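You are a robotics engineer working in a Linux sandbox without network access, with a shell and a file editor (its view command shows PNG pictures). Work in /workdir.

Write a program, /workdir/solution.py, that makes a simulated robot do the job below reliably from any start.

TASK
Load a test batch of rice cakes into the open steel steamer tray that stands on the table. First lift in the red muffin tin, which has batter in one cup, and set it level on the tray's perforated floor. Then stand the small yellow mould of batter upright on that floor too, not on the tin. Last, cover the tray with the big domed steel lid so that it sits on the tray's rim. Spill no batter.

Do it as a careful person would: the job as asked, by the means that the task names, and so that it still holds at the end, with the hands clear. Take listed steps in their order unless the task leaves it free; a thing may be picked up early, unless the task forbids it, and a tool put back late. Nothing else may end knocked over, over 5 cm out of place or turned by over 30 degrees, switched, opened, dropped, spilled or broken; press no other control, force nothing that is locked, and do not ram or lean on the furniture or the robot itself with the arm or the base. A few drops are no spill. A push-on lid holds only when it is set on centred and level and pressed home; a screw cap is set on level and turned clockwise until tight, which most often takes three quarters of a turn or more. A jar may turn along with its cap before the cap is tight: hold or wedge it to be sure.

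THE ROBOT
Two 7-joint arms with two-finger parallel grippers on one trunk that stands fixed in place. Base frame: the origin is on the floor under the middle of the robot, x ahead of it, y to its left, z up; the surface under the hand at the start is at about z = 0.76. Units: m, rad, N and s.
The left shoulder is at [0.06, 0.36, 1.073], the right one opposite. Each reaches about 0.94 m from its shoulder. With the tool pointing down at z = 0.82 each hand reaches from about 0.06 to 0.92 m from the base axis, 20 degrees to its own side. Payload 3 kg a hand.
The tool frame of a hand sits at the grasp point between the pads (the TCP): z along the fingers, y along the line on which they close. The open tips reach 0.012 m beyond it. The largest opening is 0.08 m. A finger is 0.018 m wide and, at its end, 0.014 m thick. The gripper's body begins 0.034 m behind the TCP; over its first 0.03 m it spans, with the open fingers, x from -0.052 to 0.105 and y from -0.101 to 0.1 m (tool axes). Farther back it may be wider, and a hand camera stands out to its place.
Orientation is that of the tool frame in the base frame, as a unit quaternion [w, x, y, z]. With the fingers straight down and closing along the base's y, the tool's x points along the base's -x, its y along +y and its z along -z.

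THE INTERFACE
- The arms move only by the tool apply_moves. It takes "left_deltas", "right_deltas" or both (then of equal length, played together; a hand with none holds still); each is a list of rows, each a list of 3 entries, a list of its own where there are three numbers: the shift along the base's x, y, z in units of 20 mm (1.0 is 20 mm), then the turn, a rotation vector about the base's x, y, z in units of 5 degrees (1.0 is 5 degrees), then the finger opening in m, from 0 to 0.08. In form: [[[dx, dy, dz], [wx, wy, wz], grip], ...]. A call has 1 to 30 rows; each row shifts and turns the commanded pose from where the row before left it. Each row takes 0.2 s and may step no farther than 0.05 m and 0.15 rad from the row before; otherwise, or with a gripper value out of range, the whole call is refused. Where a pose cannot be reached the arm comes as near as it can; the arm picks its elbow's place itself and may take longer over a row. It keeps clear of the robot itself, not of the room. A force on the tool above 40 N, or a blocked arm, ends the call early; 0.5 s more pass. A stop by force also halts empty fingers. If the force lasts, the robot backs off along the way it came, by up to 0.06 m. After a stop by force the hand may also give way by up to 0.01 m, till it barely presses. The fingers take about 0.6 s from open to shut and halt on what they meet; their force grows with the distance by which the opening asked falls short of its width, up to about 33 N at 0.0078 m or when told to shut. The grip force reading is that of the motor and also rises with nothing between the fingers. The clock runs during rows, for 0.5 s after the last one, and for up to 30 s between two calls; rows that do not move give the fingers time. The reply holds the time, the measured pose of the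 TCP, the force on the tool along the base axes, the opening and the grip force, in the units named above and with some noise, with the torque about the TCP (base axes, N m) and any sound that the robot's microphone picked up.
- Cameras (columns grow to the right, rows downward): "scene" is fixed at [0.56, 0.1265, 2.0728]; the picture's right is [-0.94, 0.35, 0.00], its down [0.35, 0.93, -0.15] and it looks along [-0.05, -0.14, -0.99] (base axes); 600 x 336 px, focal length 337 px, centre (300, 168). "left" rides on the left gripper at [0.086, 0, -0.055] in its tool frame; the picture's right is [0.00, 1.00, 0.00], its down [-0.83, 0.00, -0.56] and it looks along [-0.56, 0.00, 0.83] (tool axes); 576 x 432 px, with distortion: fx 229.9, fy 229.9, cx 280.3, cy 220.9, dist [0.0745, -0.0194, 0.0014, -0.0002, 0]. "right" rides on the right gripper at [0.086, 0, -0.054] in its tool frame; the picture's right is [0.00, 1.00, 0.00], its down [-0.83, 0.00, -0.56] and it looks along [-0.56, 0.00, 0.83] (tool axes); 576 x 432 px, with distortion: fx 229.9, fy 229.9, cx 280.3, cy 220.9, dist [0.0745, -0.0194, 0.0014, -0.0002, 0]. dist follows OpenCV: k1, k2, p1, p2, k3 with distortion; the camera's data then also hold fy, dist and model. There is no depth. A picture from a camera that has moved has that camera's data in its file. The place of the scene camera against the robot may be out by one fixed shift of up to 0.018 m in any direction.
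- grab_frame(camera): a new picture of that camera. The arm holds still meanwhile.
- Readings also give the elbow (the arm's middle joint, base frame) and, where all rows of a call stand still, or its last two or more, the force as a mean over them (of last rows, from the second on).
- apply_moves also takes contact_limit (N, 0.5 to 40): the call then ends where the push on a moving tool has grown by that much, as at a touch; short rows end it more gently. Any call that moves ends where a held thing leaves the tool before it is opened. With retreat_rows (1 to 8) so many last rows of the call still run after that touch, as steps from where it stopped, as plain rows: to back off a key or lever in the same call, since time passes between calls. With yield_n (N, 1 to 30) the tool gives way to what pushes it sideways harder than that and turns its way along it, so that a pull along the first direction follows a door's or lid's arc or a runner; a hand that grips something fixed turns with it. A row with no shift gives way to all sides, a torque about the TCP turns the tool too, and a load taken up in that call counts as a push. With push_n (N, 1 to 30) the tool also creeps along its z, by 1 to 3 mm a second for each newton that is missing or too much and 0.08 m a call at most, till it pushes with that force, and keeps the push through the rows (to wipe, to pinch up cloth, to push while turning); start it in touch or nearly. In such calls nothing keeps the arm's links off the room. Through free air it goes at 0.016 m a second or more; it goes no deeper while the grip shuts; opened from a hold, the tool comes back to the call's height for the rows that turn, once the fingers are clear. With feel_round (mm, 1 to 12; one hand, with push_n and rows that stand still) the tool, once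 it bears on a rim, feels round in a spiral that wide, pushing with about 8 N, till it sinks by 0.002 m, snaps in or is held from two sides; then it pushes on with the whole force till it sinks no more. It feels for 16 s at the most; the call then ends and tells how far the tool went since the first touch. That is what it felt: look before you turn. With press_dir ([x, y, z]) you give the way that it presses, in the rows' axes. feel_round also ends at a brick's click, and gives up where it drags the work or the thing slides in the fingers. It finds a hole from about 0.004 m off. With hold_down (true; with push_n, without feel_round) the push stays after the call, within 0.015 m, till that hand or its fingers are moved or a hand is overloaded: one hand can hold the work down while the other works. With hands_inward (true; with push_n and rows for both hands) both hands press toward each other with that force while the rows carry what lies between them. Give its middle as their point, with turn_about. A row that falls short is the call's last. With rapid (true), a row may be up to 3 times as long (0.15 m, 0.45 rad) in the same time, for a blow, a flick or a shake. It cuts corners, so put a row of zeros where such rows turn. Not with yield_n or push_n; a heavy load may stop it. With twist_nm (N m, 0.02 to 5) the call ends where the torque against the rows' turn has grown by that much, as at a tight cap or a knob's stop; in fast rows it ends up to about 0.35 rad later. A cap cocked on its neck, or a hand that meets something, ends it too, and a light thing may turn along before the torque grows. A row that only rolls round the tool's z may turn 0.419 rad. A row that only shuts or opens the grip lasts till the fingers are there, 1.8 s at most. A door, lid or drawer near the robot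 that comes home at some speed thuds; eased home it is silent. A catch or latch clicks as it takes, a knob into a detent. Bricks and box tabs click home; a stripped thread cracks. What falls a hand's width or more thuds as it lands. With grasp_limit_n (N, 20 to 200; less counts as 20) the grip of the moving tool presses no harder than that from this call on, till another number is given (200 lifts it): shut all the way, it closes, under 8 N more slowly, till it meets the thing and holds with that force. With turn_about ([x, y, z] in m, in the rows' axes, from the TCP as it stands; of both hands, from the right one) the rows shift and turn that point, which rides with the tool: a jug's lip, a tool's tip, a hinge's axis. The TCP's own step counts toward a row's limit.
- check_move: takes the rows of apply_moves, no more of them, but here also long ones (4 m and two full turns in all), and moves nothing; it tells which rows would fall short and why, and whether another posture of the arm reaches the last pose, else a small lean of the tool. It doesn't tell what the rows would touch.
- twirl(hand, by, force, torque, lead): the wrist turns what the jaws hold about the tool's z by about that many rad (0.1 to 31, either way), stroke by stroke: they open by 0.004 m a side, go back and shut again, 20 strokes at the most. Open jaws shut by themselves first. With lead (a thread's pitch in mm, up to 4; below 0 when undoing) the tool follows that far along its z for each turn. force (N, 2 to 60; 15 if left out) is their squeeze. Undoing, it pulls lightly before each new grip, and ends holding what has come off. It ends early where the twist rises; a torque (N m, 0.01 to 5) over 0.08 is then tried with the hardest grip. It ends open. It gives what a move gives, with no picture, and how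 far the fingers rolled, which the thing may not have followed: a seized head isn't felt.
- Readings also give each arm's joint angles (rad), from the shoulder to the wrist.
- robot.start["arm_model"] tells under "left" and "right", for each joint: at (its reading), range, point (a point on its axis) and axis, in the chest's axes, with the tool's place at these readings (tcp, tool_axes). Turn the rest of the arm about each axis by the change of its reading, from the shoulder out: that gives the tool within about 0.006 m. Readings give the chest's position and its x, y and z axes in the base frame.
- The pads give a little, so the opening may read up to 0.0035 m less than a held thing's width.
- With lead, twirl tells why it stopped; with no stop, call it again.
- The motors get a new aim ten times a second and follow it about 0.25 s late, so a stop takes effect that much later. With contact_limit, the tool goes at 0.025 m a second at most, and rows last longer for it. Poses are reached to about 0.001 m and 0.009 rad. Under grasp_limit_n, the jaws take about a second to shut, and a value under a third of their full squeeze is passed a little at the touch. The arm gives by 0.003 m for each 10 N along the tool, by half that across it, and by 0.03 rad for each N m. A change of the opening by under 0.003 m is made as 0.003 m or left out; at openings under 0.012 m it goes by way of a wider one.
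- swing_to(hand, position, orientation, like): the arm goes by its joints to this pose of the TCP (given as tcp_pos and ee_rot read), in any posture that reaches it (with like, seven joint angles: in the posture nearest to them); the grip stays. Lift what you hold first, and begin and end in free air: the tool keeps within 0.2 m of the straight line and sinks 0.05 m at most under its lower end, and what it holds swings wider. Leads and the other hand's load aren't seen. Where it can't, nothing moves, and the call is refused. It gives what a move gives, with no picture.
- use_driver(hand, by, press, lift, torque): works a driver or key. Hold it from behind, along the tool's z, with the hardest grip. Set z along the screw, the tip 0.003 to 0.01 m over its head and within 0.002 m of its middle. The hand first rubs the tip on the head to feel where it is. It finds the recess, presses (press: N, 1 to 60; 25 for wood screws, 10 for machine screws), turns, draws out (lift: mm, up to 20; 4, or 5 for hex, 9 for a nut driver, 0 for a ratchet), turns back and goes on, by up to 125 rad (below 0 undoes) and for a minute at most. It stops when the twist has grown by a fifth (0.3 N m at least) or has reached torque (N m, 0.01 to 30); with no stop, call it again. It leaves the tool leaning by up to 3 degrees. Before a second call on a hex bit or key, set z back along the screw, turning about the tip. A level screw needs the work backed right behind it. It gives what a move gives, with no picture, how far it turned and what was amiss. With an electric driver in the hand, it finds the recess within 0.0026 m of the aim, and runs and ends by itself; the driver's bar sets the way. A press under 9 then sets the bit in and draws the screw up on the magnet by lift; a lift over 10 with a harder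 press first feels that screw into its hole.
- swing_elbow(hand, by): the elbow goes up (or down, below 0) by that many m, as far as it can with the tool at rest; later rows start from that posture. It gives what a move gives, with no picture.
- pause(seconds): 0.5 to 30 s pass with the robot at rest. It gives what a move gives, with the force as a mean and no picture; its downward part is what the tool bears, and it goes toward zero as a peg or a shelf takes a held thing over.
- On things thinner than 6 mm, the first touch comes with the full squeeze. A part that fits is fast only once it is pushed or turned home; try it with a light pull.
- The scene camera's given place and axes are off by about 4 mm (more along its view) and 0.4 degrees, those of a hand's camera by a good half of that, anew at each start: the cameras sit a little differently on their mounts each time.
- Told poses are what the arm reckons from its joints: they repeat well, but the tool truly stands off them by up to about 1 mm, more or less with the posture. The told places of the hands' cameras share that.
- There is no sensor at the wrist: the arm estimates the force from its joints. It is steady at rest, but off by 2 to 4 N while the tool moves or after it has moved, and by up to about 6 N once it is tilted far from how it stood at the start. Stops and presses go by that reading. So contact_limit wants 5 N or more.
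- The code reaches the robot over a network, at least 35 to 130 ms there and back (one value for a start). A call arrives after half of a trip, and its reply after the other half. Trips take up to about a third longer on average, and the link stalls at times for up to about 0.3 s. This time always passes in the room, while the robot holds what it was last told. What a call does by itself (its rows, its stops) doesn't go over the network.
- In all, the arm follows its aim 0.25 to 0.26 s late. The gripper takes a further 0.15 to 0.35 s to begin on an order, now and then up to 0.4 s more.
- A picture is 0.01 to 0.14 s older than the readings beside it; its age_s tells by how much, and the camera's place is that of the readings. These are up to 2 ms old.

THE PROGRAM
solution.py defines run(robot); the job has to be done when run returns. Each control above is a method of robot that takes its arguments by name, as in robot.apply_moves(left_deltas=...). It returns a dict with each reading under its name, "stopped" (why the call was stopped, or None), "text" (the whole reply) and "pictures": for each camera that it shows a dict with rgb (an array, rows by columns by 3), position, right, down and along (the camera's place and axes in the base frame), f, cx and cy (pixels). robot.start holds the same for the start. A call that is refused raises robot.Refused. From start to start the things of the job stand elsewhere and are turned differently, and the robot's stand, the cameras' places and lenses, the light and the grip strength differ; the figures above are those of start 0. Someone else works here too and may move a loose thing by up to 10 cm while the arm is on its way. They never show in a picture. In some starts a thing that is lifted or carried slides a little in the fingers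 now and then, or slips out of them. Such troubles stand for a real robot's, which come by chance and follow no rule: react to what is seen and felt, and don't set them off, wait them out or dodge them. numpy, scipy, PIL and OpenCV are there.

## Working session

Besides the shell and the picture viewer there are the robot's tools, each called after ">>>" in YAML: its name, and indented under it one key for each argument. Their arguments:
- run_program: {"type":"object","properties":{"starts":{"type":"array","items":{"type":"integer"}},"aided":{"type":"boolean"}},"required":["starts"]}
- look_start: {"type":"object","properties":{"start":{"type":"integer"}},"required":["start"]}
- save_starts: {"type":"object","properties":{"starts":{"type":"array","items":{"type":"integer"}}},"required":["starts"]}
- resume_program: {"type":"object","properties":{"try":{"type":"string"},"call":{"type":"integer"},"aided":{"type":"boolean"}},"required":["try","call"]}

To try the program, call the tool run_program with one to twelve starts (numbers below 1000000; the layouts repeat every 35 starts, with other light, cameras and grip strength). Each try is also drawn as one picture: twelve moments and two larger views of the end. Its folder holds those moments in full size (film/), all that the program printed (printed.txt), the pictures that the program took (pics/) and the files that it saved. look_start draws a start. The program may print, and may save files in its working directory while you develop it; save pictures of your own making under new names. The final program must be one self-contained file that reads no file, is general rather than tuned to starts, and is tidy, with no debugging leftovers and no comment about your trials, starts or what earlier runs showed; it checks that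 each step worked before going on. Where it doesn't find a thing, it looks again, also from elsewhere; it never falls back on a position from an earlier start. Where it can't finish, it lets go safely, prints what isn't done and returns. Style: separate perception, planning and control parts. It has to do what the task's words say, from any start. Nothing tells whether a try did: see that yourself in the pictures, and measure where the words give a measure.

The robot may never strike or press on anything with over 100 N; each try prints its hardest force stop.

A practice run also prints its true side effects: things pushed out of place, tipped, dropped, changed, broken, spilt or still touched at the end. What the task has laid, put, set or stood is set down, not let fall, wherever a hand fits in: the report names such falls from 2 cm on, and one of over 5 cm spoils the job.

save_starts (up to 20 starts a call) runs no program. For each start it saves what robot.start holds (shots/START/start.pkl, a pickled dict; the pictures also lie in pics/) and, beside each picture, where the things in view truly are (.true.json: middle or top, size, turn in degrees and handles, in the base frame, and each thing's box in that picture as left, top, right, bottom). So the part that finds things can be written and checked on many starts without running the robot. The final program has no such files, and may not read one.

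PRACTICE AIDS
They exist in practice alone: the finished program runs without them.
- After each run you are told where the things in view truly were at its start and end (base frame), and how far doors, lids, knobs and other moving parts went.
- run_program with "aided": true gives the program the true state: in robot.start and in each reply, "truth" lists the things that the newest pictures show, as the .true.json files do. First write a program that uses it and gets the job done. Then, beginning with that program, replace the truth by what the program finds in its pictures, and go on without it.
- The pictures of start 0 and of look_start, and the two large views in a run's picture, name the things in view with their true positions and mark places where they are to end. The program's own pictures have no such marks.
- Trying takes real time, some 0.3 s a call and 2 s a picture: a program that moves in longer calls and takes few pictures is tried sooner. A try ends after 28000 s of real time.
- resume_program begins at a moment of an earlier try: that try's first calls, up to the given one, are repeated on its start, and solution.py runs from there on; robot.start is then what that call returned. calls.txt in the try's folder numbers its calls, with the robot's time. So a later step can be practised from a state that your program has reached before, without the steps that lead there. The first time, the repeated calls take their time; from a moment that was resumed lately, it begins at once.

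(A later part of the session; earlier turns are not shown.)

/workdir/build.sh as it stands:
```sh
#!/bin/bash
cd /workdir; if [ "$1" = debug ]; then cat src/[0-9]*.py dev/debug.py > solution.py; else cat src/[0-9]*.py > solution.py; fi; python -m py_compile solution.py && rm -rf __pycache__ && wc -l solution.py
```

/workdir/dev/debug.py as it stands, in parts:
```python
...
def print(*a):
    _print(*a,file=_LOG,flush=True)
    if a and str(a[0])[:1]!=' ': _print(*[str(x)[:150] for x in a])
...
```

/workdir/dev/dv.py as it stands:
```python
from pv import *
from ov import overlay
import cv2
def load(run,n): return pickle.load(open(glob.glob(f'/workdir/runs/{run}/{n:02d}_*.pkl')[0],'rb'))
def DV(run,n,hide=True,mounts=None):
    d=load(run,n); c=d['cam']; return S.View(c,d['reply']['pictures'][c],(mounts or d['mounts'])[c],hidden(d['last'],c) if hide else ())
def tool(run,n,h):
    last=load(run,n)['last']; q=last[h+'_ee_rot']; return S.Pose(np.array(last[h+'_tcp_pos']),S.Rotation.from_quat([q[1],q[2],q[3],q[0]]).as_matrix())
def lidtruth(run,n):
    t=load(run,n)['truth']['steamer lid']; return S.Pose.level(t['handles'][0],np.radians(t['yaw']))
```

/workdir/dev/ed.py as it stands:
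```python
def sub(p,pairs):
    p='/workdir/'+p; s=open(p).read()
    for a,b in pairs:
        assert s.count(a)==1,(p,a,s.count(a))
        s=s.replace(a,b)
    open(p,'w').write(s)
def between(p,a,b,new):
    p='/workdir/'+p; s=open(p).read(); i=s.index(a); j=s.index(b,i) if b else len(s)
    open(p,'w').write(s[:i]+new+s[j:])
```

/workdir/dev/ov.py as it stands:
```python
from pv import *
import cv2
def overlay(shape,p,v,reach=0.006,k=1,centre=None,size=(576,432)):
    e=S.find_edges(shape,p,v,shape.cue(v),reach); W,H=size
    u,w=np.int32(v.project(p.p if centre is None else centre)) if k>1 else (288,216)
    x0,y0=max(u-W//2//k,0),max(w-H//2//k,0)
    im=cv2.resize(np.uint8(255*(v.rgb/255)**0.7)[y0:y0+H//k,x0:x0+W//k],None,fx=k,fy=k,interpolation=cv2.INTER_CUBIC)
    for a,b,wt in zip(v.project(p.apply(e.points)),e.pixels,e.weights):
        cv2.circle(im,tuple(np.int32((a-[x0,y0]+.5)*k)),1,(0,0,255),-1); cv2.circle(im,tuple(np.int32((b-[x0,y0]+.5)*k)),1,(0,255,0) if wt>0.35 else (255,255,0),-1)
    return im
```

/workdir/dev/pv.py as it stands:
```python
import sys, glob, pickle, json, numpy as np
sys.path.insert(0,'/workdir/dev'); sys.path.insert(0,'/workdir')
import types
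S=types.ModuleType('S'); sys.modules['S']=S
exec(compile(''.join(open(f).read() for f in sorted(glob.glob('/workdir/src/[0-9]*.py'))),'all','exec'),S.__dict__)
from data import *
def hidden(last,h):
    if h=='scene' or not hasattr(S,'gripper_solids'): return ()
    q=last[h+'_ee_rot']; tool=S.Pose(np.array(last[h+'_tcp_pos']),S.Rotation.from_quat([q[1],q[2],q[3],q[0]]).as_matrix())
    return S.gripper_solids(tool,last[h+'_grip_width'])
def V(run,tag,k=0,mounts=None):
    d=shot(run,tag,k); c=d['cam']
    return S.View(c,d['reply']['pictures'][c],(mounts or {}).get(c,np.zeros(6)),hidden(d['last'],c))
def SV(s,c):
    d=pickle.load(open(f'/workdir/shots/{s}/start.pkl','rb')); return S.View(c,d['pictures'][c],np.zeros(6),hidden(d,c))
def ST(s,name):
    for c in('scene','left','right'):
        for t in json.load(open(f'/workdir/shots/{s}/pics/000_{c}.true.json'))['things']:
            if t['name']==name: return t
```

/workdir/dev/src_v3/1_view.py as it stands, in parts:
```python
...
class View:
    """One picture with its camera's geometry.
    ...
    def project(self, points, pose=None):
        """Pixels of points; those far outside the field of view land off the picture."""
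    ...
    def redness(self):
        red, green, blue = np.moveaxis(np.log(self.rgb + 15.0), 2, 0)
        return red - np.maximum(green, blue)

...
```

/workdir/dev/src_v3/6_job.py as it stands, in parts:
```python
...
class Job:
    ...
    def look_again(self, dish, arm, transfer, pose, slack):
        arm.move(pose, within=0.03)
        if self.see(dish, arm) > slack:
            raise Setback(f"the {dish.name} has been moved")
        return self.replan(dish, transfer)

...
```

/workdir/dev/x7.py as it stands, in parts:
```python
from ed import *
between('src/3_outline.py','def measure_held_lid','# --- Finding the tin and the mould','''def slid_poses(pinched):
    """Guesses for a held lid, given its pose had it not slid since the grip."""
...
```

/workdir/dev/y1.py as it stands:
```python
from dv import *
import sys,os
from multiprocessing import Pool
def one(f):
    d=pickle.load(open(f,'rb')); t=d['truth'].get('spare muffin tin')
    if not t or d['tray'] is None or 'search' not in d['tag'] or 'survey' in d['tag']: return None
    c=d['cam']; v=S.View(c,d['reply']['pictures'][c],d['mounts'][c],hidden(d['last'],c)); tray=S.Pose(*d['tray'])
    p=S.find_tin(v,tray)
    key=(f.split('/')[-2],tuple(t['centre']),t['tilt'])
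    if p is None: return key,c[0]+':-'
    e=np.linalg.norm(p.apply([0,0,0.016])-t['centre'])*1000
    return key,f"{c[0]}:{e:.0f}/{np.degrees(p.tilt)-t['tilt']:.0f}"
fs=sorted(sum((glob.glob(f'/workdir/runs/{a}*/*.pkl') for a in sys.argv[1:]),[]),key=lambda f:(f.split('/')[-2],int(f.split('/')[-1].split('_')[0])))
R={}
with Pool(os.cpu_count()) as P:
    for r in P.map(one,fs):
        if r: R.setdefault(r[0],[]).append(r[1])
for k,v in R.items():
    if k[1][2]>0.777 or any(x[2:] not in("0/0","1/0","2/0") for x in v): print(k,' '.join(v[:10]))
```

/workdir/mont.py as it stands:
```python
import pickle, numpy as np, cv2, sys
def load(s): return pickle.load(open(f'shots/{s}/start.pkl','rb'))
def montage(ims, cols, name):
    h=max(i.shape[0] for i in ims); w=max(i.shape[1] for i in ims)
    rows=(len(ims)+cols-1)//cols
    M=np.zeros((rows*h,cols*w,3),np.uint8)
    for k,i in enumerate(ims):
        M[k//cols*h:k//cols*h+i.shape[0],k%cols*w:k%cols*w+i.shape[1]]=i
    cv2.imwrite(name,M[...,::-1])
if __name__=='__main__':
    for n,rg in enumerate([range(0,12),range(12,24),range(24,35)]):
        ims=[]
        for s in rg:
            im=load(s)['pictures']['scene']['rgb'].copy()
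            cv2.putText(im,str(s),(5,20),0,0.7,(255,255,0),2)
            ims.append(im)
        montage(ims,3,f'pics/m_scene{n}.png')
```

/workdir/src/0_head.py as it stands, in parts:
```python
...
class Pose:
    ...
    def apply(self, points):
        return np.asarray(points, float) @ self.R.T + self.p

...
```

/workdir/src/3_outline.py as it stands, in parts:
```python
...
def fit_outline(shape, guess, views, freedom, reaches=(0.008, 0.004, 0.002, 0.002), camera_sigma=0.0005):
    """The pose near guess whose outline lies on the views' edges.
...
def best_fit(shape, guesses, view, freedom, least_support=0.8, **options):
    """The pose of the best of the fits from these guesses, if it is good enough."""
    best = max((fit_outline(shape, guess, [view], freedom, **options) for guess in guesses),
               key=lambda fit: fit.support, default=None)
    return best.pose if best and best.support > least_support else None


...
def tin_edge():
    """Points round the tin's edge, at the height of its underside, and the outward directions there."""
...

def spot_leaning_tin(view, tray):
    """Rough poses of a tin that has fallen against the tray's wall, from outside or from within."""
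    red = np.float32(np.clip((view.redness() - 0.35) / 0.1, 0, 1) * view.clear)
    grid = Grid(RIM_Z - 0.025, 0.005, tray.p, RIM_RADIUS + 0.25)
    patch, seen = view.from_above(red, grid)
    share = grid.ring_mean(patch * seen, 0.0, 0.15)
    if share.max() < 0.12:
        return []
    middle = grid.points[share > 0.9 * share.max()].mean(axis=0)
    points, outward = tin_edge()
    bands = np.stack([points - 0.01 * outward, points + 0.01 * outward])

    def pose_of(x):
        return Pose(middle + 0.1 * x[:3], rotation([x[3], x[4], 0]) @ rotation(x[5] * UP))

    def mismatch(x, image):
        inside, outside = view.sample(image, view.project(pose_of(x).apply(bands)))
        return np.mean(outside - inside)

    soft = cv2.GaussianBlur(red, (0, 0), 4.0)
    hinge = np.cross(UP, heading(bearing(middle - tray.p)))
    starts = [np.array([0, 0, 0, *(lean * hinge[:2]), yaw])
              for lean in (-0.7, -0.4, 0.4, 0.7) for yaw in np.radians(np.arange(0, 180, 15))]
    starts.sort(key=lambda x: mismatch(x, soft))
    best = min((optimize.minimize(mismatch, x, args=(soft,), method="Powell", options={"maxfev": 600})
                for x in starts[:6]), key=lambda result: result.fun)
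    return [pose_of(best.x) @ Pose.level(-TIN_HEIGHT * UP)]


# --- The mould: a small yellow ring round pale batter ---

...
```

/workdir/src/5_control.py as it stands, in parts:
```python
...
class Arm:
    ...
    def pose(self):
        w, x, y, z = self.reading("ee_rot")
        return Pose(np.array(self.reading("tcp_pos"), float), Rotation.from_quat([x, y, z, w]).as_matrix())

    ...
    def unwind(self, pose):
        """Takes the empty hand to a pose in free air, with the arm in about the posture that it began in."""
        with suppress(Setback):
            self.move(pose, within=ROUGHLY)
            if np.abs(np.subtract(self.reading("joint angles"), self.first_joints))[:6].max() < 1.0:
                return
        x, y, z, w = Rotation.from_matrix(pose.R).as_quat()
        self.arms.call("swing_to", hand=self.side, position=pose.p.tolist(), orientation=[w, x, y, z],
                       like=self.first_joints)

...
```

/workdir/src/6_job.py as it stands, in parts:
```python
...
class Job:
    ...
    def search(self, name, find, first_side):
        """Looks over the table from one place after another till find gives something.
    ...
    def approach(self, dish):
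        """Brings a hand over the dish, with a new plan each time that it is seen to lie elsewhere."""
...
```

```bash
cd /workdir/dev && cat > y3.py <<'E'
from dv import *
from mont import montage
ims=[]
for r,n in(('034_start24',13),('034_start27',13),('033_start28',64),('033_start28',68),('034_start28',13),('032_start28',22)):
    d=load(r,n); v=DV(r,n); tray=S.Pose(*d['tray']); t=d['truth']['spare muffin tin']
    im=np.uint8(v.rgb).copy()
    for p in S.spot_leaning_tin(v,tray):
        q=S.fit_outline(S.LEANING_TIN_SHAPE,p,[v],3*S.ANY_WAY)
        print(r,n,t['centre'],t['tilt'],np.round(p.apply([0,0,.016]),3),round(np.degrees(p.tilt)),round(q.support,2),np.round(q.pose.apply([0,0,.016]),3))
        for u in v.project(p.apply(S.tin_edge()[0]+[0,0,.028])): cv2.circle(im,tuple(np.int32(u)),1,(0,255,0),-1)
    ims.append(im[120:400,100:500])
montage(ims,3,'/workdir/pics/y3.png')
E
python y3.py
```

```text
034_start24 13 [0.631, -0.211, 0.898] 0 [ 0.656 -0.212  0.861] 36 0.51 [ 0.657 -0.21   0.867]
034_start27 13 [0.576, -0.314, 0.852] 42 [ 0.579 -0.336  0.859] 29 0.87 [ 0.59  -0.343  0.844]
033_start28 64 [0.63, -0.137, 0.854] 44 [ 0.633 -0.145  0.838] 45 0.85 [ 0.649 -0.138  0.815]
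034_start28 13 [0.625, -0.16, 0.852] 41 [ 0.624 -0.168  0.837] 43 0.84 [ 0.626 -0.162  0.839]
```

View /workdir/pics/y3.png

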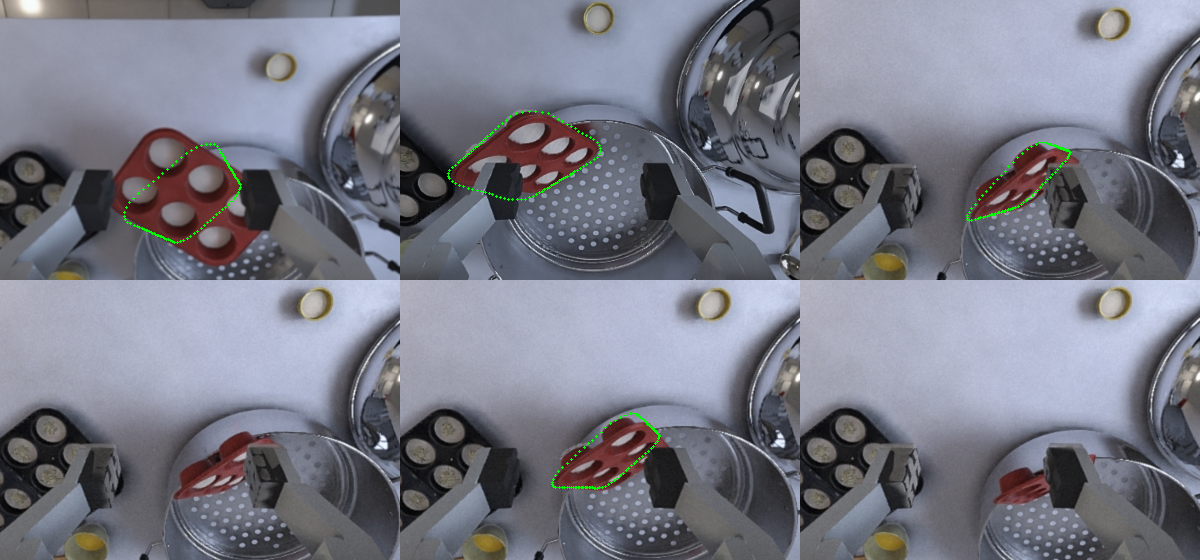

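```bash
cd /workdir/dev && python - <<'E'
from ed import *
sub('src/3_outline.py',[
('''    """Rough poses of a tin that has fallen against the tray's wall, from outside or from within."""
    red = np.float32(np.clip((view.redness() - 0.35) / 0.1, 0, 1) * view.clear)
''','''    """Rough poses of a tin that has fallen onto the tray's rim, or against it from outside or from within."""
    red = np.float32(np.clip((view.redness() - 0.35) / 0.1, 0, 1) * view.clear)
    red = cv2.morphologyEx(red, cv2.MORPH_CLOSE, cv2.getStructuringElement(cv2.MORPH_ELLIPSE, (35, 35)))
'''),
("for lean in (-0.7, -0.4, 0.4, 0.7) for","for lean in np.linspace(-0.7, 0.7, 5) for"),
])
E
time OMP_NUM_THREADS=1 python y1.py 031 032 033 034 | awk '{$2="";$3="";$4=""; print}' | sed "s/('0//; s/_start/:/; s/',//" | cut -c1-90
```

```text
31:2243    41) r:2/-1 l:- r:2/-0 r:2/-1 l:- r:3/-1 r:3/-1 l:- r:3/-1 r:3/-1
32:22    44) r:1/0 l:- r:4/-0 l:- r:- l:- r:- l:3/2
32:22    0) r:1/1 r:1/1 r:1/1 r:1/1 r:1/1 r:1/1 r:1/1
32:28    43) r:3/-0
32:28    40) r:3/-2
32:28    43) r:- l:- r:- l:- r:- l:- r:- l:- r:- l:-
32:3    43) r:2/0 l:- r:5/-0 l:- r:- l:- r:- l:21/13
32:3    0) r:3/1 r:3/1 r:3/1 r:3/1 r:3/1 r:3/1 r:3/1
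32:9    41) r:2/-1 l:69/6 r:3/-1
32:9    0) r:0/0 l:- r:1/0 l:- r:- l:- r:3/0 l:15/4 r:0/0 l:-
33:22    40) r:1/0
33:22    42) r:1/0
33:22    38) r:3/-1
33:28    0) r:- l:- r:57/0 r:- l:- r:57/0
33:28    35) r:3/-0
33:28    44) r:36/-3 l:- r:24/-1
33:28    38) r:2/-0
33:28    44) r:44/-1
33:28    44) r:- l:- r:- l:- r:- l:- r:- l:- r:- l:13/-1
33:3    38) r:5/-1
33:3    44) r:2/-0
33:3    0) r:2/0 r:2/0 r:2/0 r:2/0 r:2/0 r:2/0 r:2/0
33:9    38) r:2/-0
33:9    43) r:7/-1
33:9    46) r:- l:- r:1/-1
33:9    43) r:28/-3
34:24    0) r:7/1 r:13/2 r:9/1 r:7/1 r:5/1 r:7/1 r:9/1
34:27    42) r:33/-16 r:34/-16
34:27    0) r:12/5
34:27    0) r:- l:- r:- l:- r:2/2
34:28    41) r:13/-1
34:28    0) r:38/13 l:- r:57/0
34:28    42) r:- l:- r:3/-0
34:3    43) r:2/0
34:3    0) r:2/0
34:3    0) r:3/1
34:3    37) r:5/-0
real	3m28.512s
user	6m34.052s
sys	0m3.490s
```

```bash
cd /workdir/dev && cat > y4.py <<'E'
from dv import *
import sys,os,re
from multiprocessing import Pool
import inspect
src=''.join(open(f).read() for f in sorted(glob.glob('/workdir/src/[0-9]*.py')))
body=src[src.index('def spot_leaning_tin'):src.index('# --- The mould')]
L=[l for l in body.split('\n') if 'morphologyEx' in l][0]
VAR={'none':'','close':L,'fill':"    red = np.float32(ndimage.binary_fill_holes(red > 0.5))",
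 'fill2':"    red = np.float32(ndimage.binary_fill_holes(ndimage.binary_closing(red > 0.5, iterations=5)))"}
F={}
for k,l in VAR.items():
    exec(body.replace(L,l).replace('def spot_leaning_tin','def sl_'+k),S.__dict__); F[k]=getattr(S,'sl_'+k)
def one(f):
    d=pickle.load(open(f,'rb')); t=d['truth'].get('spare muffin tin')
    c=d['cam']; v=S.View(c,d['reply']['pictures'][c],d['mounts'][c],hidden(d['last'],c)); tray=S.Pose(*d['tray'])
    out=[]
    for k in F:
        p=S.best_fit(S.LEANING_TIN_SHAPE,F[k](v,tray),v,3*S.ANY_WAY)
        out.append(-1 if p is None else int(np.linalg.norm(p.apply([0,0,0.016])-t['centre'])*1000))
    return ('far' if 'see' in d['tag'] else c),out
fs=sorted(sum((glob.glob(f'/workdir/runs/{a}*/*.pkl') for a in sys.argv[1:]),[]))
cnt={}; use=[]
for f in fs:
    if not re.search(r'load.search|approach.see|look_again.see',f): continue
    d=pickle.load(open(f,'rb')); t=d['truth'].get('spare muffin tin'); pos=d['reply']['pictures'][d['cam']]['position']
    if t['centre'][2]<0.79 or pos[2]<1.05: continue
    k=(f.split('/')[-2],tuple(t['centre']),tuple(np.round(pos,1)))
    if k not in cnt: cnt[k]=1; use.append(f)
R={}
with Pool(2) as P:
    for r in P.map(one,use): R.setdefault(r[0],[]).append(r[1])
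for k,v in R.items():
    v=np.array(v); print(k,len(v))
    for i,n in enumerate(F): print('  ',n,'none',(v[:,i]<0).sum(),'<12',((v[:,i]>=0)&(v[:,i]<12)).sum(),'<45',((v[:,i]>=12)&(v[:,i]<45)).sum(),'bad',(v[:,i]>=45).sum())
E
time OMP_NUM_THREADS=1 python y4.py 031 032 033 034
```

```text
right 54
   none none 19 <12 30 <45 4 bad 1
   close none 18 <12 30 <45 6 bad 0
   fill none 15 <12 33 <45 5 bad 1
   fill2 none 17 <12 31 <45 4 bad 2
left 29
   none none 21 <12 2 <45 2 bad 4
   close none 22 <12 1 <45 4 bad 2
   fill none 23 <12 0 <45 5 bad 1
   fill2 none 26 <12 0 <45 3 bad 0
far 34
   none none 11 <12 23 <45 0 bad 0
   close none 11 <12 23 <45 0 bad 0
   fill none 2 <12 32 <45 0 bad 0
   fill2 none 2 <12 32 <45 0 bad 0
real	4m56.647s
user	9m18.738s
sys	0m3.411s
```

```bash
cd /workdir/dev && python - <<'E'
from ed import *
sub('src/3_outline.py',[
('''    red = np.float32(np.clip((view.redness() - 0.35) / 0.1, 0, 1) * view.clear)
    red = cv2.morphologyEx(red, cv2.MORPH_CLOSE, cv2.getStructuringElement(cv2.MORPH_ELLIPSE, (35, 35)))
''','''    red = np.float32(ndimage.binary_fill_holes(view.redness() * view.clear > 0.4))
''')])
E
cd /workdir && ./build.sh
```

```text
1507 solution.py
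```

>>> resume_program:
  try: "runs/029_start2243"
  call: 36

```text
start 2243: the program ran to its end; ended at 254 s after 120 calls; force stops 0; side effects: none; picture: runs/035_start2243/film.png
truly, at the start (base frame, m): spare muffin tin middle [0.36, -0.28, 0.776], turned 0.0 degrees; upper steamer tray top [0.72, -0.1, 0.763], turned -70.0 degrees; puto mould middle [0.321, -0.06, 0.775], turned 157.0 degrees; steamer lid middle [0.47, 0.3, 0.874], turned -90.0 degrees; rim of the upper steamer tray top [0.72, -0.1, 0.866], turned -78.0 degrees; upper steamer tray middle [0.72, -0.1, 0.85], turned -70.0 degrees
truly, at the end (base frame, m): steamer lid middle [0.72, -0.099, 0.984], turned -35.0 degrees; anthurium leaf middle [0.912, -0.453, 1.012], turned to 0.1 degrees (shut -25.0, open 35.0); anthurium flower middle [0.976, -0.507, 1.108], turned to 0.0 degrees (shut -25.0, open 35.0); part-topped muffin tin middle [0.64, -0.552, 0.776], turned 127.0 degrees
truly, parts that move: anthurium leaf turns from -25 (shut) to 35 (open) degrees: 0.1 at the start, 0.1 to 0.1 on the way, 0.1 at the end; anthurium leaf turns from -25 (shut) to 35 (open) degrees: 0 at the start, 0 to 0 on the way, 0 at the end; anthurium leaf turns from -25 (shut) to 35 (open) degrees: 0 at the start, 0 to 0 on the way, 0 at the end; anthurium flower turns from -25 (shut) to 35 (open) degrees: -0 at the start, -0 to -0 on the way, -0 at the end; anthurium leaf turns from -25 (shut) to 35 (open) degrees: 0.1 at the start, 0.1 to 0.1 on the way, 0.1 at the end; anthurium leaf turns from -25 (shut) to 35 (open) degrees: 0.1 at the start, 0.1 to 0.1 on the way, 0.1 at the end; anthurium flower turns from -25 (shut) to 35 (open) degrees: 0 at the start, 0 to 0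 on the way, 0 at the end; anthurium leaf turns from -25 (shut) to 35 (open) degrees: 0.1 at the start, 0.1 to 0.1 on the way, 0.1 at the end
While setting the tin on the tray's floor: it slipped out of the fingers.
Done: the tin and the mould stand in the tray, and the lid sits on its rim.
```

```bash
cd /workdir && cp solution.py dev/final_v3.py && python - <<'E'
import glob,json,cv2,numpy as np
from mont import montage
ims=[]
for d in sorted(glob.glob('runs/029_start*'))+['runs/035_start2243']:
    if d=='runs/029_start2243': continue
    L=[(j.split('/')[-1][:-5],json.load(open(j))) for j in sorted(glob.glob(d+'/pics/*.json'))]
    lidn=[int(n[:3]) for n,m in L if 'left' in n and int(n[:3])>60 and 1.0<m['position'][2]<1.04]
    c=[n for n,m in L if 'right' in n and 1.04<m['position'][2]<1.09 and int(n[:3])<lidn[0]]
    im=cv2.imread(f'{d}/pics/{c[-1]}.png')[...,::-1].copy()[0:360,50:530].copy()
    cv2.putText(im,d[5:]+' '+c[-1],(5,20),0,0.7,(255,255,0),2); ims.append(cv2.resize(im,None,fx=0.75,fy=0.75,interpolation=cv2.INTER_AREA))
montage(ims,4,'pics/m_029.png')
E
```

```text
(no output)
```

View /workdir/pics/m_029.png

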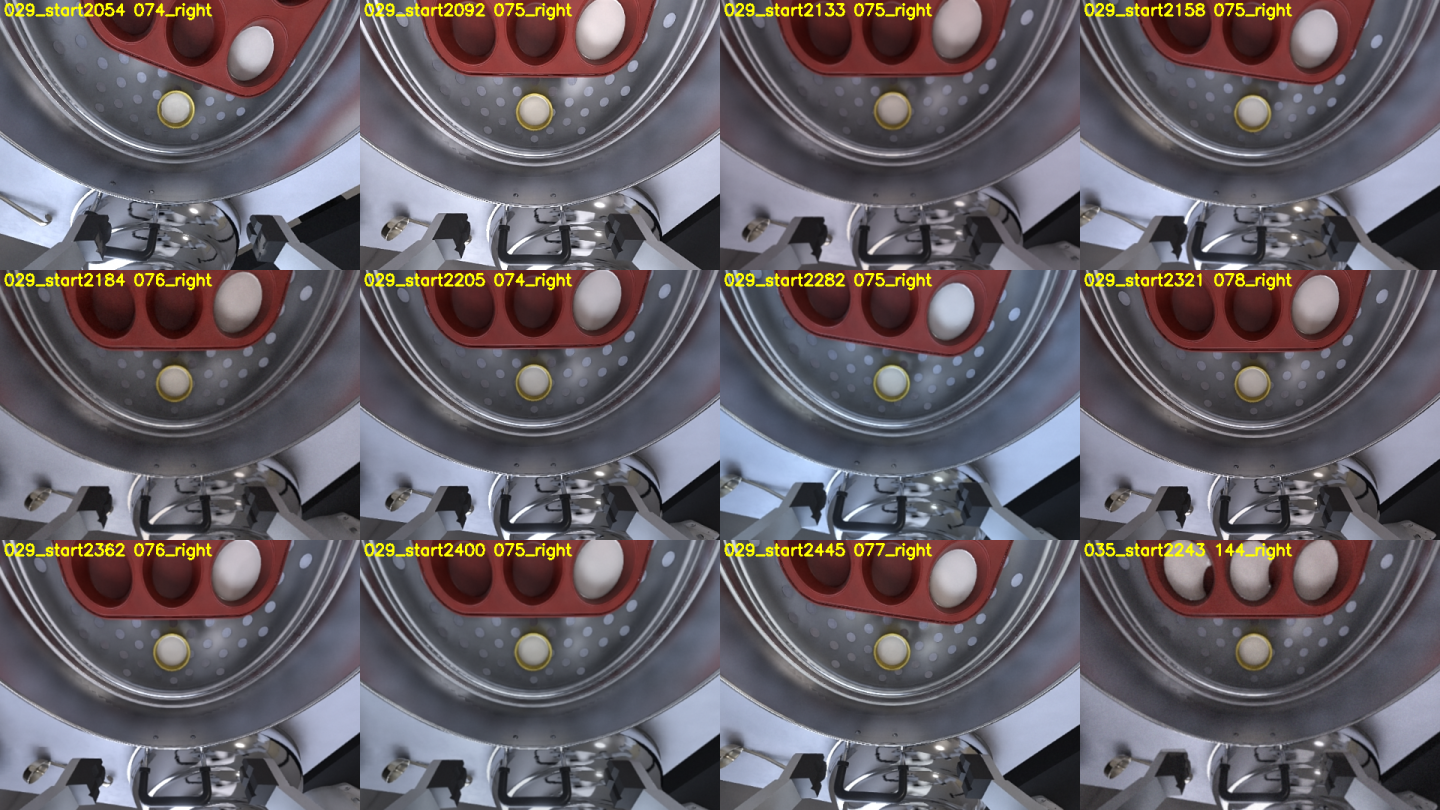

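```bash
cd /workdir && cmp solution.py dev/final_v3.py && echo same && wc -l solution.py && ls runs | tail -5 && cat dev/m21.py
```

```text
same
1507 solution.py
034_start24
034_start27
034_start28
034_start3
035_start2243
import sys,glob,json,cv2,numpy as np
sys.path.insert(0,'/workdir')
from mont import montage
run=sys.argv[1]
ims=[]
for d in sorted(glob.glob(f'runs/{run}_start*')):
    js=sorted(glob.glob(d+'/pics/*.json'))
    L=[(j.split('/')[-1][:-5],json.load(open(j))) for j in js]
    # last right-hand picture from about z=1.06 before the first lid view
    lidn=[int(n[:3]) for n,m in L if 'left' in n and int(n[:3])>60 and 1.0<m['position'][2]<1.04]
    c=[n for n,m in L if 'right' in n and 1.04<m['position'][2]<1.09 and int(n[:3])<lidn[0]]
    im=cv2.imread(f'{d}/pics/{c[-1]}.png')[...,::-1].copy()
    im=im[0:360,50:530].copy()
    cv2.putText(im,d.split('start')[1]+' '+c[-1],(5,20),0,0.7,(255,255,0),2)
    ims.append(im)
montage(ims,4,f'pics/m_{run}.png')
```

```bash
cd /workdir && sed -n 1,520p solution.py
```

```text
"""Load the steamer tray: muffin tin in, mould in, lid on.

The hand cameras find each thing by its shape and colour. One hand works while
the other watches the tray. Every step ends with a look at its result; after a
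setback the hands are emptied and the step starts again from a fresh look.

The file has five parts: geometry and the shapes of the things, perception,
planning, control of the arms, and the job that ties them together.
Lengths are in metres and angles in radians, all in the base frame.
"""
from collections import Counter
from contextlib import suppress
from dataclasses import dataclass
from functools import partial
from typing import Callable

import cv2
import numpy as np
from scipy import ndimage, optimize, spatial
from scipy.spatial.transform import Rotation

# ----------------------------------------------------------------------------
# Geometry and the shapes of the things
# ----------------------------------------------------------------------------

UP = np.array([0.0, 0.0, 1.0])
TOOL_DOWN = np.diag([-1.0, 1.0, -1.0])
TABLE_Z = 0.76

# Steamer tray. Its frame lies in the middle of its underside, x toward a handle.
FLOOR_Z = TABLE_Z + 0.003
RIM_Z = TABLE_Z + 0.124
RIM_RADIUS = 0.226
FLOOR_RADIUS = 0.200
HOLE_PITCH = 0.0335
HOLE_RADIUS = 0.0075
HOLE_FIELD_RADIUS = 0.176
TRAY_HANDLE_REACH = 0.282
TRAY_HANDLE_HALF = 0.055
TRAY_HANDLE_Z = TABLE_Z + 0.170

# Muffin tin. Its frame lies in the middle of its underside, x along its length.
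TIN_HALF = np.array([0.134, 0.093])
TIN_CORNER = 0.048
TIN_HEIGHT = 0.028
TIN_MIDDLE_CUPS = ((0.0, 0.041, 0.0), (0.0, -0.041, 0.0))

# Mould. Its frame lies in the middle of its underside.
MOULD_RADIUS = 0.0285
MOULD_FOOT_RADIUS = 0.020
MOULD_HEIGHT = 0.029

# Lid. Its frame lies in the middle of the handle's bar, x along the bar.
LID_RADIUS = 0.226
LID_DEPTH = 0.218
SKIRT_HEIGHT = 0.014
BAR_RADIUS = 0.0062
BAR_HALF = 0.042
BAR_BEND = 0.014
LEG_LENGTH = 0.034
LID_ON_TABLE_Z = TABLE_Z + LID_DEPTH
LID_SEATED_Z = RIM_Z - SKIRT_HEIGHT + LID_DEPTH


def heading(angle):
    """The level unit vector at this angle from the base's x."""
    return np.stack([np.cos(angle), np.sin(angle), np.zeros_like(angle)], axis=-1)


def bearing(vector):
    return float(np.arctan2(vector[1], vector[0]))


def wrap(angle):
    return (angle + np.pi) % (2 * np.pi) - np.pi


def unit(vectors):
    return vectors / np.maximum(np.linalg.norm(vectors, axis=-1, keepdims=True), 1e-9)


def rotation(vector):
    return Rotation.from_rotvec(vector).as_matrix()


def at_height(point, z):
    return np.array([point[0], point[1], z])


def level_distance(a, b):
    return np.linalg.norm((np.asarray(a) - b)[..., :2], axis=-1)


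@dataclass(frozen=True)
class Pose:
    p: np.ndarray
    R: np.ndarray

    @staticmethod
    def level(point, yaw=0.0):
        return Pose(np.asarray(point, float), rotation(yaw * UP))

    @property
    def yaw(self):
        return bearing(self.R[:, 0])

    @property
    def tilt(self):
        return float(np.arccos(np.clip(self.R[2, 2], -1, 1)))

    def apply(self, points):
        return np.asarray(points, float) @ self.R.T + self.p

    def __matmul__(self, other):
        return Pose(self.apply(other.p), self.R @ other.R)

    def inverse(self):
        return Pose(-self.R.T @ self.p, self.R.T)

    def shifted(self, shift):
        return Pose(self.p + shift, self.R)

    def at_height(self, z):
        return Pose(at_height(self.p, z), self.R)

    def drawn_back(self, distance):
        """Shifted against its own z."""
        return self.shifted(-distance * self.R[:, 2])

    def nudged(self, step):
        """Shifted by step[:3] and turned by step[3:], both in its own axes."""
        return self @ Pose(step[:3], rotation(step[3:]))

    def step_to(self, other):
        """The shift and the rotation vector, in base axes, that lead to other."""
        return other.p - self.p, Rotation.from_matrix(other.R @ self.R.T).as_rotvec()


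def in_tray(pose, tray):
    return level_distance(pose.p, tray.p) < RIM_RADIUS


def stands_flat(pose):
    """Level on the table or on the tray's floor."""
    return pose.tilt < np.radians(4) and pose.p[2] < FLOOR_Z + 0.01


def tray_handles(tray):
    """Points along both handles of the tray, from the wall out to the grips."""
    root = np.array([RIM_RADIUS, 0.6 * TRAY_HANDLE_HALF, RIM_Z - TABLE_Z - 0.02])
    corner = np.array([TRAY_HANDLE_REACH, TRAY_HANDLE_HALF, TRAY_HANDLE_Z - TABLE_Z])
    quarter = np.vstack([np.linspace(root, corner, 6), np.linspace(corner, corner * [1, 0, 1], 4)])
    return tray.apply(np.vstack([quarter * [sx, sy, 1] for sx in (1, -1) for sy in (1, -1)]))


# ----------------------------------------------------------------------------
# Perception
# ----------------------------------------------------------------------------

class View:
    """One picture with its camera's geometry.

    mount_error is the estimated error of the camera's told pose; hidden lists
    the corners of solids, such as the fingers, that stand in the picture.
    """

    def __init__(self, name, picture, mount_error=np.zeros(6), hidden=()):
        self.name = name
        self.rgb = np.asarray(picture["rgb"], np.float32)
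        axes = np.column_stack([picture["right"], picture["down"], picture["along"]])
        self.told = Pose(np.array(picture["position"], float), Rotation.from_matrix(axes).as_matrix())
        self.pose = self.told.nudged(mount_error)
        self.focal = np.array([picture["f"], picture.get("fy", picture["f"])], float)
        self.centre = np.array([picture["cx"], picture["cy"]], float)
        self.distortion = np.array(picture.get("dist", np.zeros(5)), float)
        self.clear = np.ones(self.rgb.shape[:2], np.float32)
        for corners in hidden:
            hull = cv2.convexHull(np.int32(self.project(corners, self.told)))
            cv2.fillConvexPoly(self.clear, hull, 0.0)

    def project(self, points, pose=None):
        """Pixels of points; those far outside the field of view land off the picture."""
        pose = pose or self.pose
        local = (np.asarray(points) - pose.p) @ pose.R
        depth = np.maximum(local[..., 2], 1e-6)
        x, y = local[..., 0] / depth, local[..., 1] / depth
        k1, k2, p1, p2, k3 = self.distortion
        r2 = np.minimum(x * x + y * y, 3.0)
        gain = 1 + r2 * (k1 + r2 * (k2 + r2 * k3))
        u = x * gain + 2 * p1 * x * y + p2 * (r2 + 2 * x * x)
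        v = y * gain + 2 * p2 * x * y + p1 * (r2 + 2 * y * y)
        return np.clip(np.stack([u, v], axis=-1) * self.focal + self.centre, -5e3, 5e3)

    @staticmethod
    def sample(image, pixels):
        """The image's values at pixels; 0 off the picture."""
        return ndimage.map_coordinates(image, [pixels[..., 1], pixels[..., 0]], order=1)

    def sees(self, points):
        return self.sample(self.clear, self.project(points)) > 0.99

    def from_above(self, image, grid):
        """The image as it falls on a level grid, and where the grid is in view."""
        pixels = self.project(grid.points).astype(np.float32)
        seen = cv2.remap(self.clear, pixels, None, cv2.INTER_LINEAR) > 0.99
        return cv2.remap(image, pixels, None, cv2.INTER_LINEAR, borderMode=cv2.BORDER_REPLICATE), seen

    def brightness(self):
        return np.log(self.rgb.mean(axis=2) + 12.0)

    def edges(self):
        """From 0 on even ground to 1 on a clear edge."""
        return np.clip(ndimage.gaussian_gradient_magnitude(self.brightness(), 0.8) / 0.08, 0, 1)

    def redness(self):
        red, green, blue = np.moveaxis(np.log(self.rgb + 15.0), 2, 0)
        return red - np.maximum(green, blue)

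    def yellowness(self):
        red, green, blue = np.moveaxis(np.log(self.rgb + 15.0), 2, 0)
        return np.minimum(red, green) - blue


class Grid:
    """A level raster: over the whole work space, or round a point."""

    def __init__(self, z, cell, around=None, reach=0.0):
        low, high = ((0.1, -0.85), (1.2, 0.85)) if around is None else (around[:2] - reach, around[:2] + reach)
        x, y = np.meshgrid(np.arange(low[0], high[0], cell), np.arange(low[1], high[1], cell), indexing="ij")
        self.cell = cell
        self.points = np.stack([x, y, np.full_like(x, z)], axis=-1)

    def offsets(self, reach):
        """The level offsets of a square kernel's cells from its middle."""
        count = int(np.ceil(reach / self.cell))
        return np.moveaxis(np.mgrid[-count:count + 1, -count:count + 1], 0, -1) * self.cell

    def ring_mean(self, image, inner, outer):
        radius = np.linalg.norm(self.offsets(outer), axis=-1)
        kernel = np.float32((radius >= inner) & (radius <= outer))
        return cv2.filter2D(image, -1, kernel / kernel.sum())

    def beside(self, image, offset):
        """For each cell, the image's value at this offset from it."""
        shift = np.float32([[1, 0, -offset[1] / self.cell], [0, 1, -offset[0] / self.cell]])
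        return cv2.warpAffine(image, shift, image.shape[::-1])

    def peaks(self, score, floor, apart):
        """The cells of the local maxima above floor, the highest first."""
        size = 2 * int(apart / self.cell) + 1
        cells = np.argwhere((score > floor) & (score == ndimage.maximum_filter(score, size)))
        return cells[np.argsort(-score[tuple(cells.T)])]

    def refine(self, score, peaks):
        """The points, between the cells, at which these peaks have their tops."""
        i, j = peaks.T
        offsets = [peak_offset(score[i - di, j - dj], score[i, j], score[i + di, j + dj])
                   for di, dj in ((1, 0), (0, 1))]
        return self.points[i, j] + self.cell * np.column_stack([*offsets, np.zeros(len(i))])


def peak_offset(before, peak, after):
    """Where a parabola through three samples has its top, relative to the middle one."""
    return np.clip(0.5 * (after - before) / np.maximum(2 * peak - before - after, 1e-9), -0.5, 0.5)


def gripper_solids(tool, opening):
    """The corners of the two fingers and of the edge of the gripper's body that comes into view."""
    inner = opening / 2 - 0.002
    fingers = [[(x, side * y, z) for x in (-0.011, 0.011)
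                for y, z in ((inner, 0.014), (inner + 0.016, 0.014), (inner, -0.04), (inner + 0.034, -0.04))]
               for side in (1, -1)]
    body = [(x, y, z) for x in (0.0, 0.03) for y in (-0.1, 0.1) for z in (-0.032, -0.06)]
    return [tool.apply(corners) for corners in fingers + [body]]


# --- The tray: its floor is a hexagonal lattice of holes ---

def hole_lattice():
    i, j = np.mgrid[-7:8, -7:8].reshape(2, -1)
    points = HOLE_PITCH * (np.outer(i, heading(0.0)) + np.outer(j, heading(np.pi / 3)))
    return points[np.linalg.norm(points, axis=1) < HOLE_FIELD_RADIUS]


HOLES = hole_lattice()


def find_spots(view):
    """The middles of all round spots of a hole's size on the plane of the tray's floor."""
    grid = Grid(TABLE_Z, 0.0015)
    image, seen = view.from_above(np.log(view.rgb + 12.0), grid)
    zones = ((0.0, 0.8 * HOLE_RADIUS), (1.3 * HOLE_RADIUS, 1.8 * HOLE_RADIUS))
    means = [grid.ring_mean(image, *zone) for zone in zones]
    spread = sum(grid.ring_mean(image ** 2, *zone) - mean ** 2 for zone, mean in zip(zones, means))
    contrast = np.linalg.norm(means[0] - means[1], axis=2)
    evenness = contrast / np.sqrt(np.maximum(spread.sum(axis=2), 0) + 0.002)
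    usable = ndimage.binary_erosion(seen, iterations=9)
    return grid.refine(contrast, grid.peaks(np.where(usable & (evenness > 1.2), contrast, 0), 0.05, HOLE_RADIUS))


def match_holes(lattice, spots, within):
    """Pairs the spots with the lattice's places; gives the holes, in the tray's frame, and the spots."""
    distance, index = spatial.cKDTree(lattice).query(spots)
    return HOLES[index[distance < within]], spots[distance < within]


def align_level(local, measured):
    """The level pose that carries the local points best onto the measured ones."""
    a, b = local - local.mean(axis=0), measured - measured.mean(axis=0)
    turn = rotation(np.arctan2(np.cross(a, b)[:, 2].sum(), (a * b).sum()) * UP)
    return Pose(measured.mean(axis=0) - turn @ local.mean(axis=0), turn)


def rim_support(view, edges, centre):
    """The share of the tray's rim, were it round this centre, that lies on an edge."""
    outward = heading(np.linspace(0, 2 * np.pi, 90, endpoint=False))
    rim = at_height(centre, RIM_Z) + (RIM_RADIUS - 0.003) * outward
    return np.mean(view.sample(edges, view.project(rim)) * view.sees(rim))


def find_tray(view):
    """The tray's pose (its yaw only up to 60 degrees), and the holes with their pixels."""
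    spots = find_spots(view)
    apart = spots[:, None] - spots[None]
    links = np.abs(np.linalg.norm(apart, axis=2) - HOLE_PITCH) < 0.003
    regular = links.sum(axis=1) >= 2
    if regular.sum() < 12:
        return None
    crowd = (np.linalg.norm(apart, axis=2) < 3 * HOLE_PITCH) @ links.sum(axis=1)
    seed = np.argmax(crowd * links.sum(axis=1))
    near = links & (np.linalg.norm(apart[seed], axis=1) < HOLE_FIELD_RADIUS)
    yaw = np.angle(np.exp(6j * np.arctan2(apart[near][:, 1], apart[near][:, 0])).sum()) / 6
    lattice = Pose.level(spots[seed], yaw).apply(HOLES)
    for _ in range(3):
        holes, matched = match_holes(lattice, spots, 0.004)
        if len(holes) < 8:
            return None
        lattice = (HOLES + UP) @ np.linalg.lstsq(holes + UP, matched, rcond=None)[0]

    # Any hole could be the middle one: the field's extent and the rim decide.
    edges = ndimage.maximum_filter(view.edges(), 3)
    lattice -= lattice.mean(axis=0)
    centre = max(lattice + spots[seed], key=lambda centre: len(match_holes(lattice + centre, spots, 0.004)[0])
                 + 20 * rim_support(view, edges, centre))
    holes, matched = match_holes(lattice + centre, spots, 0.004)
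    if len(holes) < 15:
        return None
    return TraySighting(align_level(holes, matched), view, holes, view.project(matched))


@dataclass(frozen=True)
class TraySighting:
    pose: Pose
    view: View
    holes: np.ndarray
    pixels: np.ndarray

    def holes_in(self, tray):
        """The seen holes in the frame of a slightly different estimate of the tray."""
        return HOLES[spatial.cKDTree(tray.apply(HOLES)).query(self.pose.apply(self.holes))[1]]


def calibrate(sightings):
    """Fits the tray's pose and each hand camera's mount error to several sightings."""
    guess = sightings[-1].pose
    holes = [sighting.holes_in(guess) for sighting in sightings]
    mount_sigma = np.array([0.0015, 0.0015, 0.0035, 0.0025, 0.0025, 0.0025])
    reading_sigma = np.repeat([0.0004, 0.0006], 3)

    def unpack(x):
        tray = guess.nudged(np.array([x[0], x[1], 0, 0, 0, x[2]]) * 0.01)
        errors = x[3:].reshape(-1, 6)
        return tray, {"left": errors[0] * mount_sigma, "right": errors[1] * mount_sigma}, errors[2:] * reading_sigma

    def residuals(x):
        tray, mounts, readings = unpack(x)
        parts = [x[3:]]
        for sighting, local, reading in zip(sightings, holes, readings):
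            camera = sighting.view.told.nudged(mounts[sighting.view.name] + reading)
            miss = (sighting.view.project(tray.apply(local), camera) - sighting.pixels).ravel() / 0.3
            parts.append(miss / (1 + miss ** 2 / 4) ** 0.25)
        return np.concatenate(parts)

    return unpack(optimize.least_squares(residuals, np.zeros(15 + 6 * len(sightings))).x)[:2]


RIM_DOUBT = 0.016
FLOOR_DOUBT = 0.005


def find_rim(view, near):
    """The middle of the tray's rim, if that is in view within 0.13 m of near; farther off it has to show better."""
    grid = Grid(RIM_Z, 0.002, near, RIM_RADIUS + 0.14)
    edges, seen = view.from_above(view.edges(), grid)
    inner, rim, outer = (grid.ring_mean(edges * seen, RIM_RADIUS + offset - 0.004, RIM_RADIUS + offset + 0.004)
                         for offset in (-0.013, -0.003, 0.007))
    score = cv2.GaussianBlur(rim - (inner + outer) / 2, (0, 0), 0.7)
    distance = level_distance(grid.points, near)
    cells = grid.peaks(score * np.where(distance < RIM_DOUBT, 1.6, distance < 0.13), 0.14, 0.02)
    return at_height(grid.refine(score, cells)[0], TABLE_Z) if len(cells) else None


def find_moved_tray(view, tray, rim_bias):
    """The tray's new pose, or None unless it is seen to have been moved.

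    The rim shows however full the tray is, but its reflections make it a rough
    measure; the floor is taken instead where enough of it shows.
    """
    rim = find_rim(view, tray.p + rim_bias)
    if rim is None:
        return None
    found, doubt = Pose(rim - rim_bias, tray.R), RIM_DOUBT
    floor = find_tray(view)
    if floor is not None and len(floor.holes) >= 25 and level_distance(floor.pose.p, found.p) < RIM_DOUBT:
        least_turn = wrap(6 * (floor.pose.yaw - tray.yaw)) / 6
        found, doubt = Pose.level(floor.pose.p, tray.yaw + least_turn), FLOOR_DOUBT
    return found if level_distance(found.p, tray.p) > doubt else None


def turn_to_handles(tray, views):
    """Of the poses that fit the lattice, the one whose x points at a black handle."""
    grip = np.linspace([TRAY_HANDLE_REACH, -0.035, 0], [TRAY_HANDLE_REACH, 0.035, 0], 9)
    heights = TRAY_HANDLE_Z - TABLE_Z - np.array([0.0, 0.005, 0.01])
    grips = np.vstack([grip, -grip]) + heights[:, None, None] * UP
    options = [Pose.level(tray.p, tray.yaw + turn) for turn in np.radians([0, 60, 120])]
    return max(options, key=lambda option: sum(
        dark_bar_score(view, view.brightness(), option.apply(grips), option.R[:, 1]).max() for view in views))


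def dark_bar_score(view, brightness, axis, along):
    """How much darker than both its sides a bar through these points is, on average."""
    aside = 2.0 * BAR_RADIUS * unit(np.cross(along, axis - view.pose.p))
    middle, one, other = (view.sample(brightness, view.project(axis + k * aside)) for k in (0, 1, -1))
    return np.mean(np.clip(np.minimum(one, other) - middle, -0.2, 0.5) * view.sees(axis), axis=-1)


# --- Fitting a known outline to the edges in pictures ---

@dataclass(frozen=True)
class Shape:
    """What a thing looks like.

    cue(view) is an image in which the thing is higher than its surroundings, by
    about contrast. outline(eye) gives points on its silhouette and tangents that
    run counterclockwise round it, for a camera at eye; all in the thing's frame.
    """
    cue: Callable
    contrast: float
    outline: Callable


@dataclass(frozen=True)
class Fit:
    pose: Pose
    support: float


@dataclass(frozen=True)
class Edges:
    """Outline points, the edge pixels found for them, and how clear those are."""
    view: View
    points: np.ndarray
    pixels: np.ndarray
    normals: np.ndarray
    weights: np.ndarray

    def misses(self, pose):
        return ((self.view.project(pose.apply(self.points)) - self.pixels) * self.normals).sum(axis=1)


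def find_edges(shape, pose, view, cue, reach):
    """Looks across the outline, up to reach to either side, for the steepest fall of the cue."""
    points, tangents = shape.outline(pose.inverse().apply(view.pose.p))
    seen = view.sees(pose.apply(points))
    points, tangents = points[seen], tangents[seen]
    pixels = view.project(pose.apply(points))
    normals = unit(view.project(pose.apply(points + 0.001 * tangents)) - pixels)[:, ::-1] * [-1, 1]
    span = np.maximum(reach * view.focal[0] / np.linalg.norm(pose.apply(points) - view.pose.p, axis=1), 2.0)
    steps = np.arange(-30, 30.1, 0.5)
    across = pixels[:, None] + steps[:, None] * normals[:, None]
    fall = -ndimage.gaussian_filter1d(view.sample(cue, across), 1.6, axis=1, order=1) * 6 / shape.contrast
    fall *= ndimage.minimum_filter1d(view.sample(view.clear, across) > 0.99, 9, axis=1)
    nearness = np.clip(1 - (steps / (1.5 * span[:, None])) ** 2, 0, 1)
    best = np.argmax((np.sqrt(np.maximum(fall, 0)) * nearness)[:, 1:-1], axis=1) + 1
    before, peak, after = (fall[np.arange(len(points)), best + k] for k in (-1, 0, 1))
    found = pixels + (steps[best] + 0.5 * peak_offset(before, peak, after))[:, None] * normals
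    return Edges(view, points, found, normals, np.clip(peak, 0, 1))


def fit_outline(shape, guess, views, freedom, reaches=(0.008, 0.004, 0.002, 0.002), camera_sigma=0.0005):
    """The pose near guess whose outline lies on the views' edges.

    freedom holds how far the pose is likely to be off, as in Pose.nudged. The
    fit's support is the share of the outline in view that lies on clear edges.
    """
    cues = [shape.cue(view) for view in views]
    x = np.zeros(6 + 3 * len(views))

    def poses(x):
        pose = guess.nudged(x[:6] * freedom)
        return [pose.shifted(camera_sigma * camera_error) for camera_error in x[6:].reshape(-1, 3)]

    def residuals(x, edges):
        misses = np.concatenate([found.misses(pose) for found, pose in zip(edges, poses(x))]) / 0.7
        weights = np.concatenate([found.weights for found in edges])
        return np.concatenate([x, weights * np.sign(misses) * np.sqrt(2 * np.log1p(misses ** 2))])

    for reach in reaches:
        edges = [find_edges(shape, pose, view, cue, reach) for pose, view, cue in zip(poses(x), views, cues)]
        x = optimize.least_squares(residuals, x, args=(edges,), max_nfev=20).x
    on_edge = np.concatenate([(np.abs(found.misses(pose)) < 1.5) & (found.weights > 0.35)
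                              for found, pose in zip(edges, poses(x))])
    return Fit(guess.nudged(x[:6] * freedom), on_edge.sum() / max(len(on_edge), 30))


def best_fit(shape, guesses, view, freedom, least_support=0.8, **options):
    """The pose of the best of the fits from these guesses, if it is good enough."""
    best = max((fit_outline(shape, guess, [view], freedom, **options) for guess in guesses),
               key=lambda fit: fit.support, default=None)
    return best.pose if best and best.support > least_support else None
```

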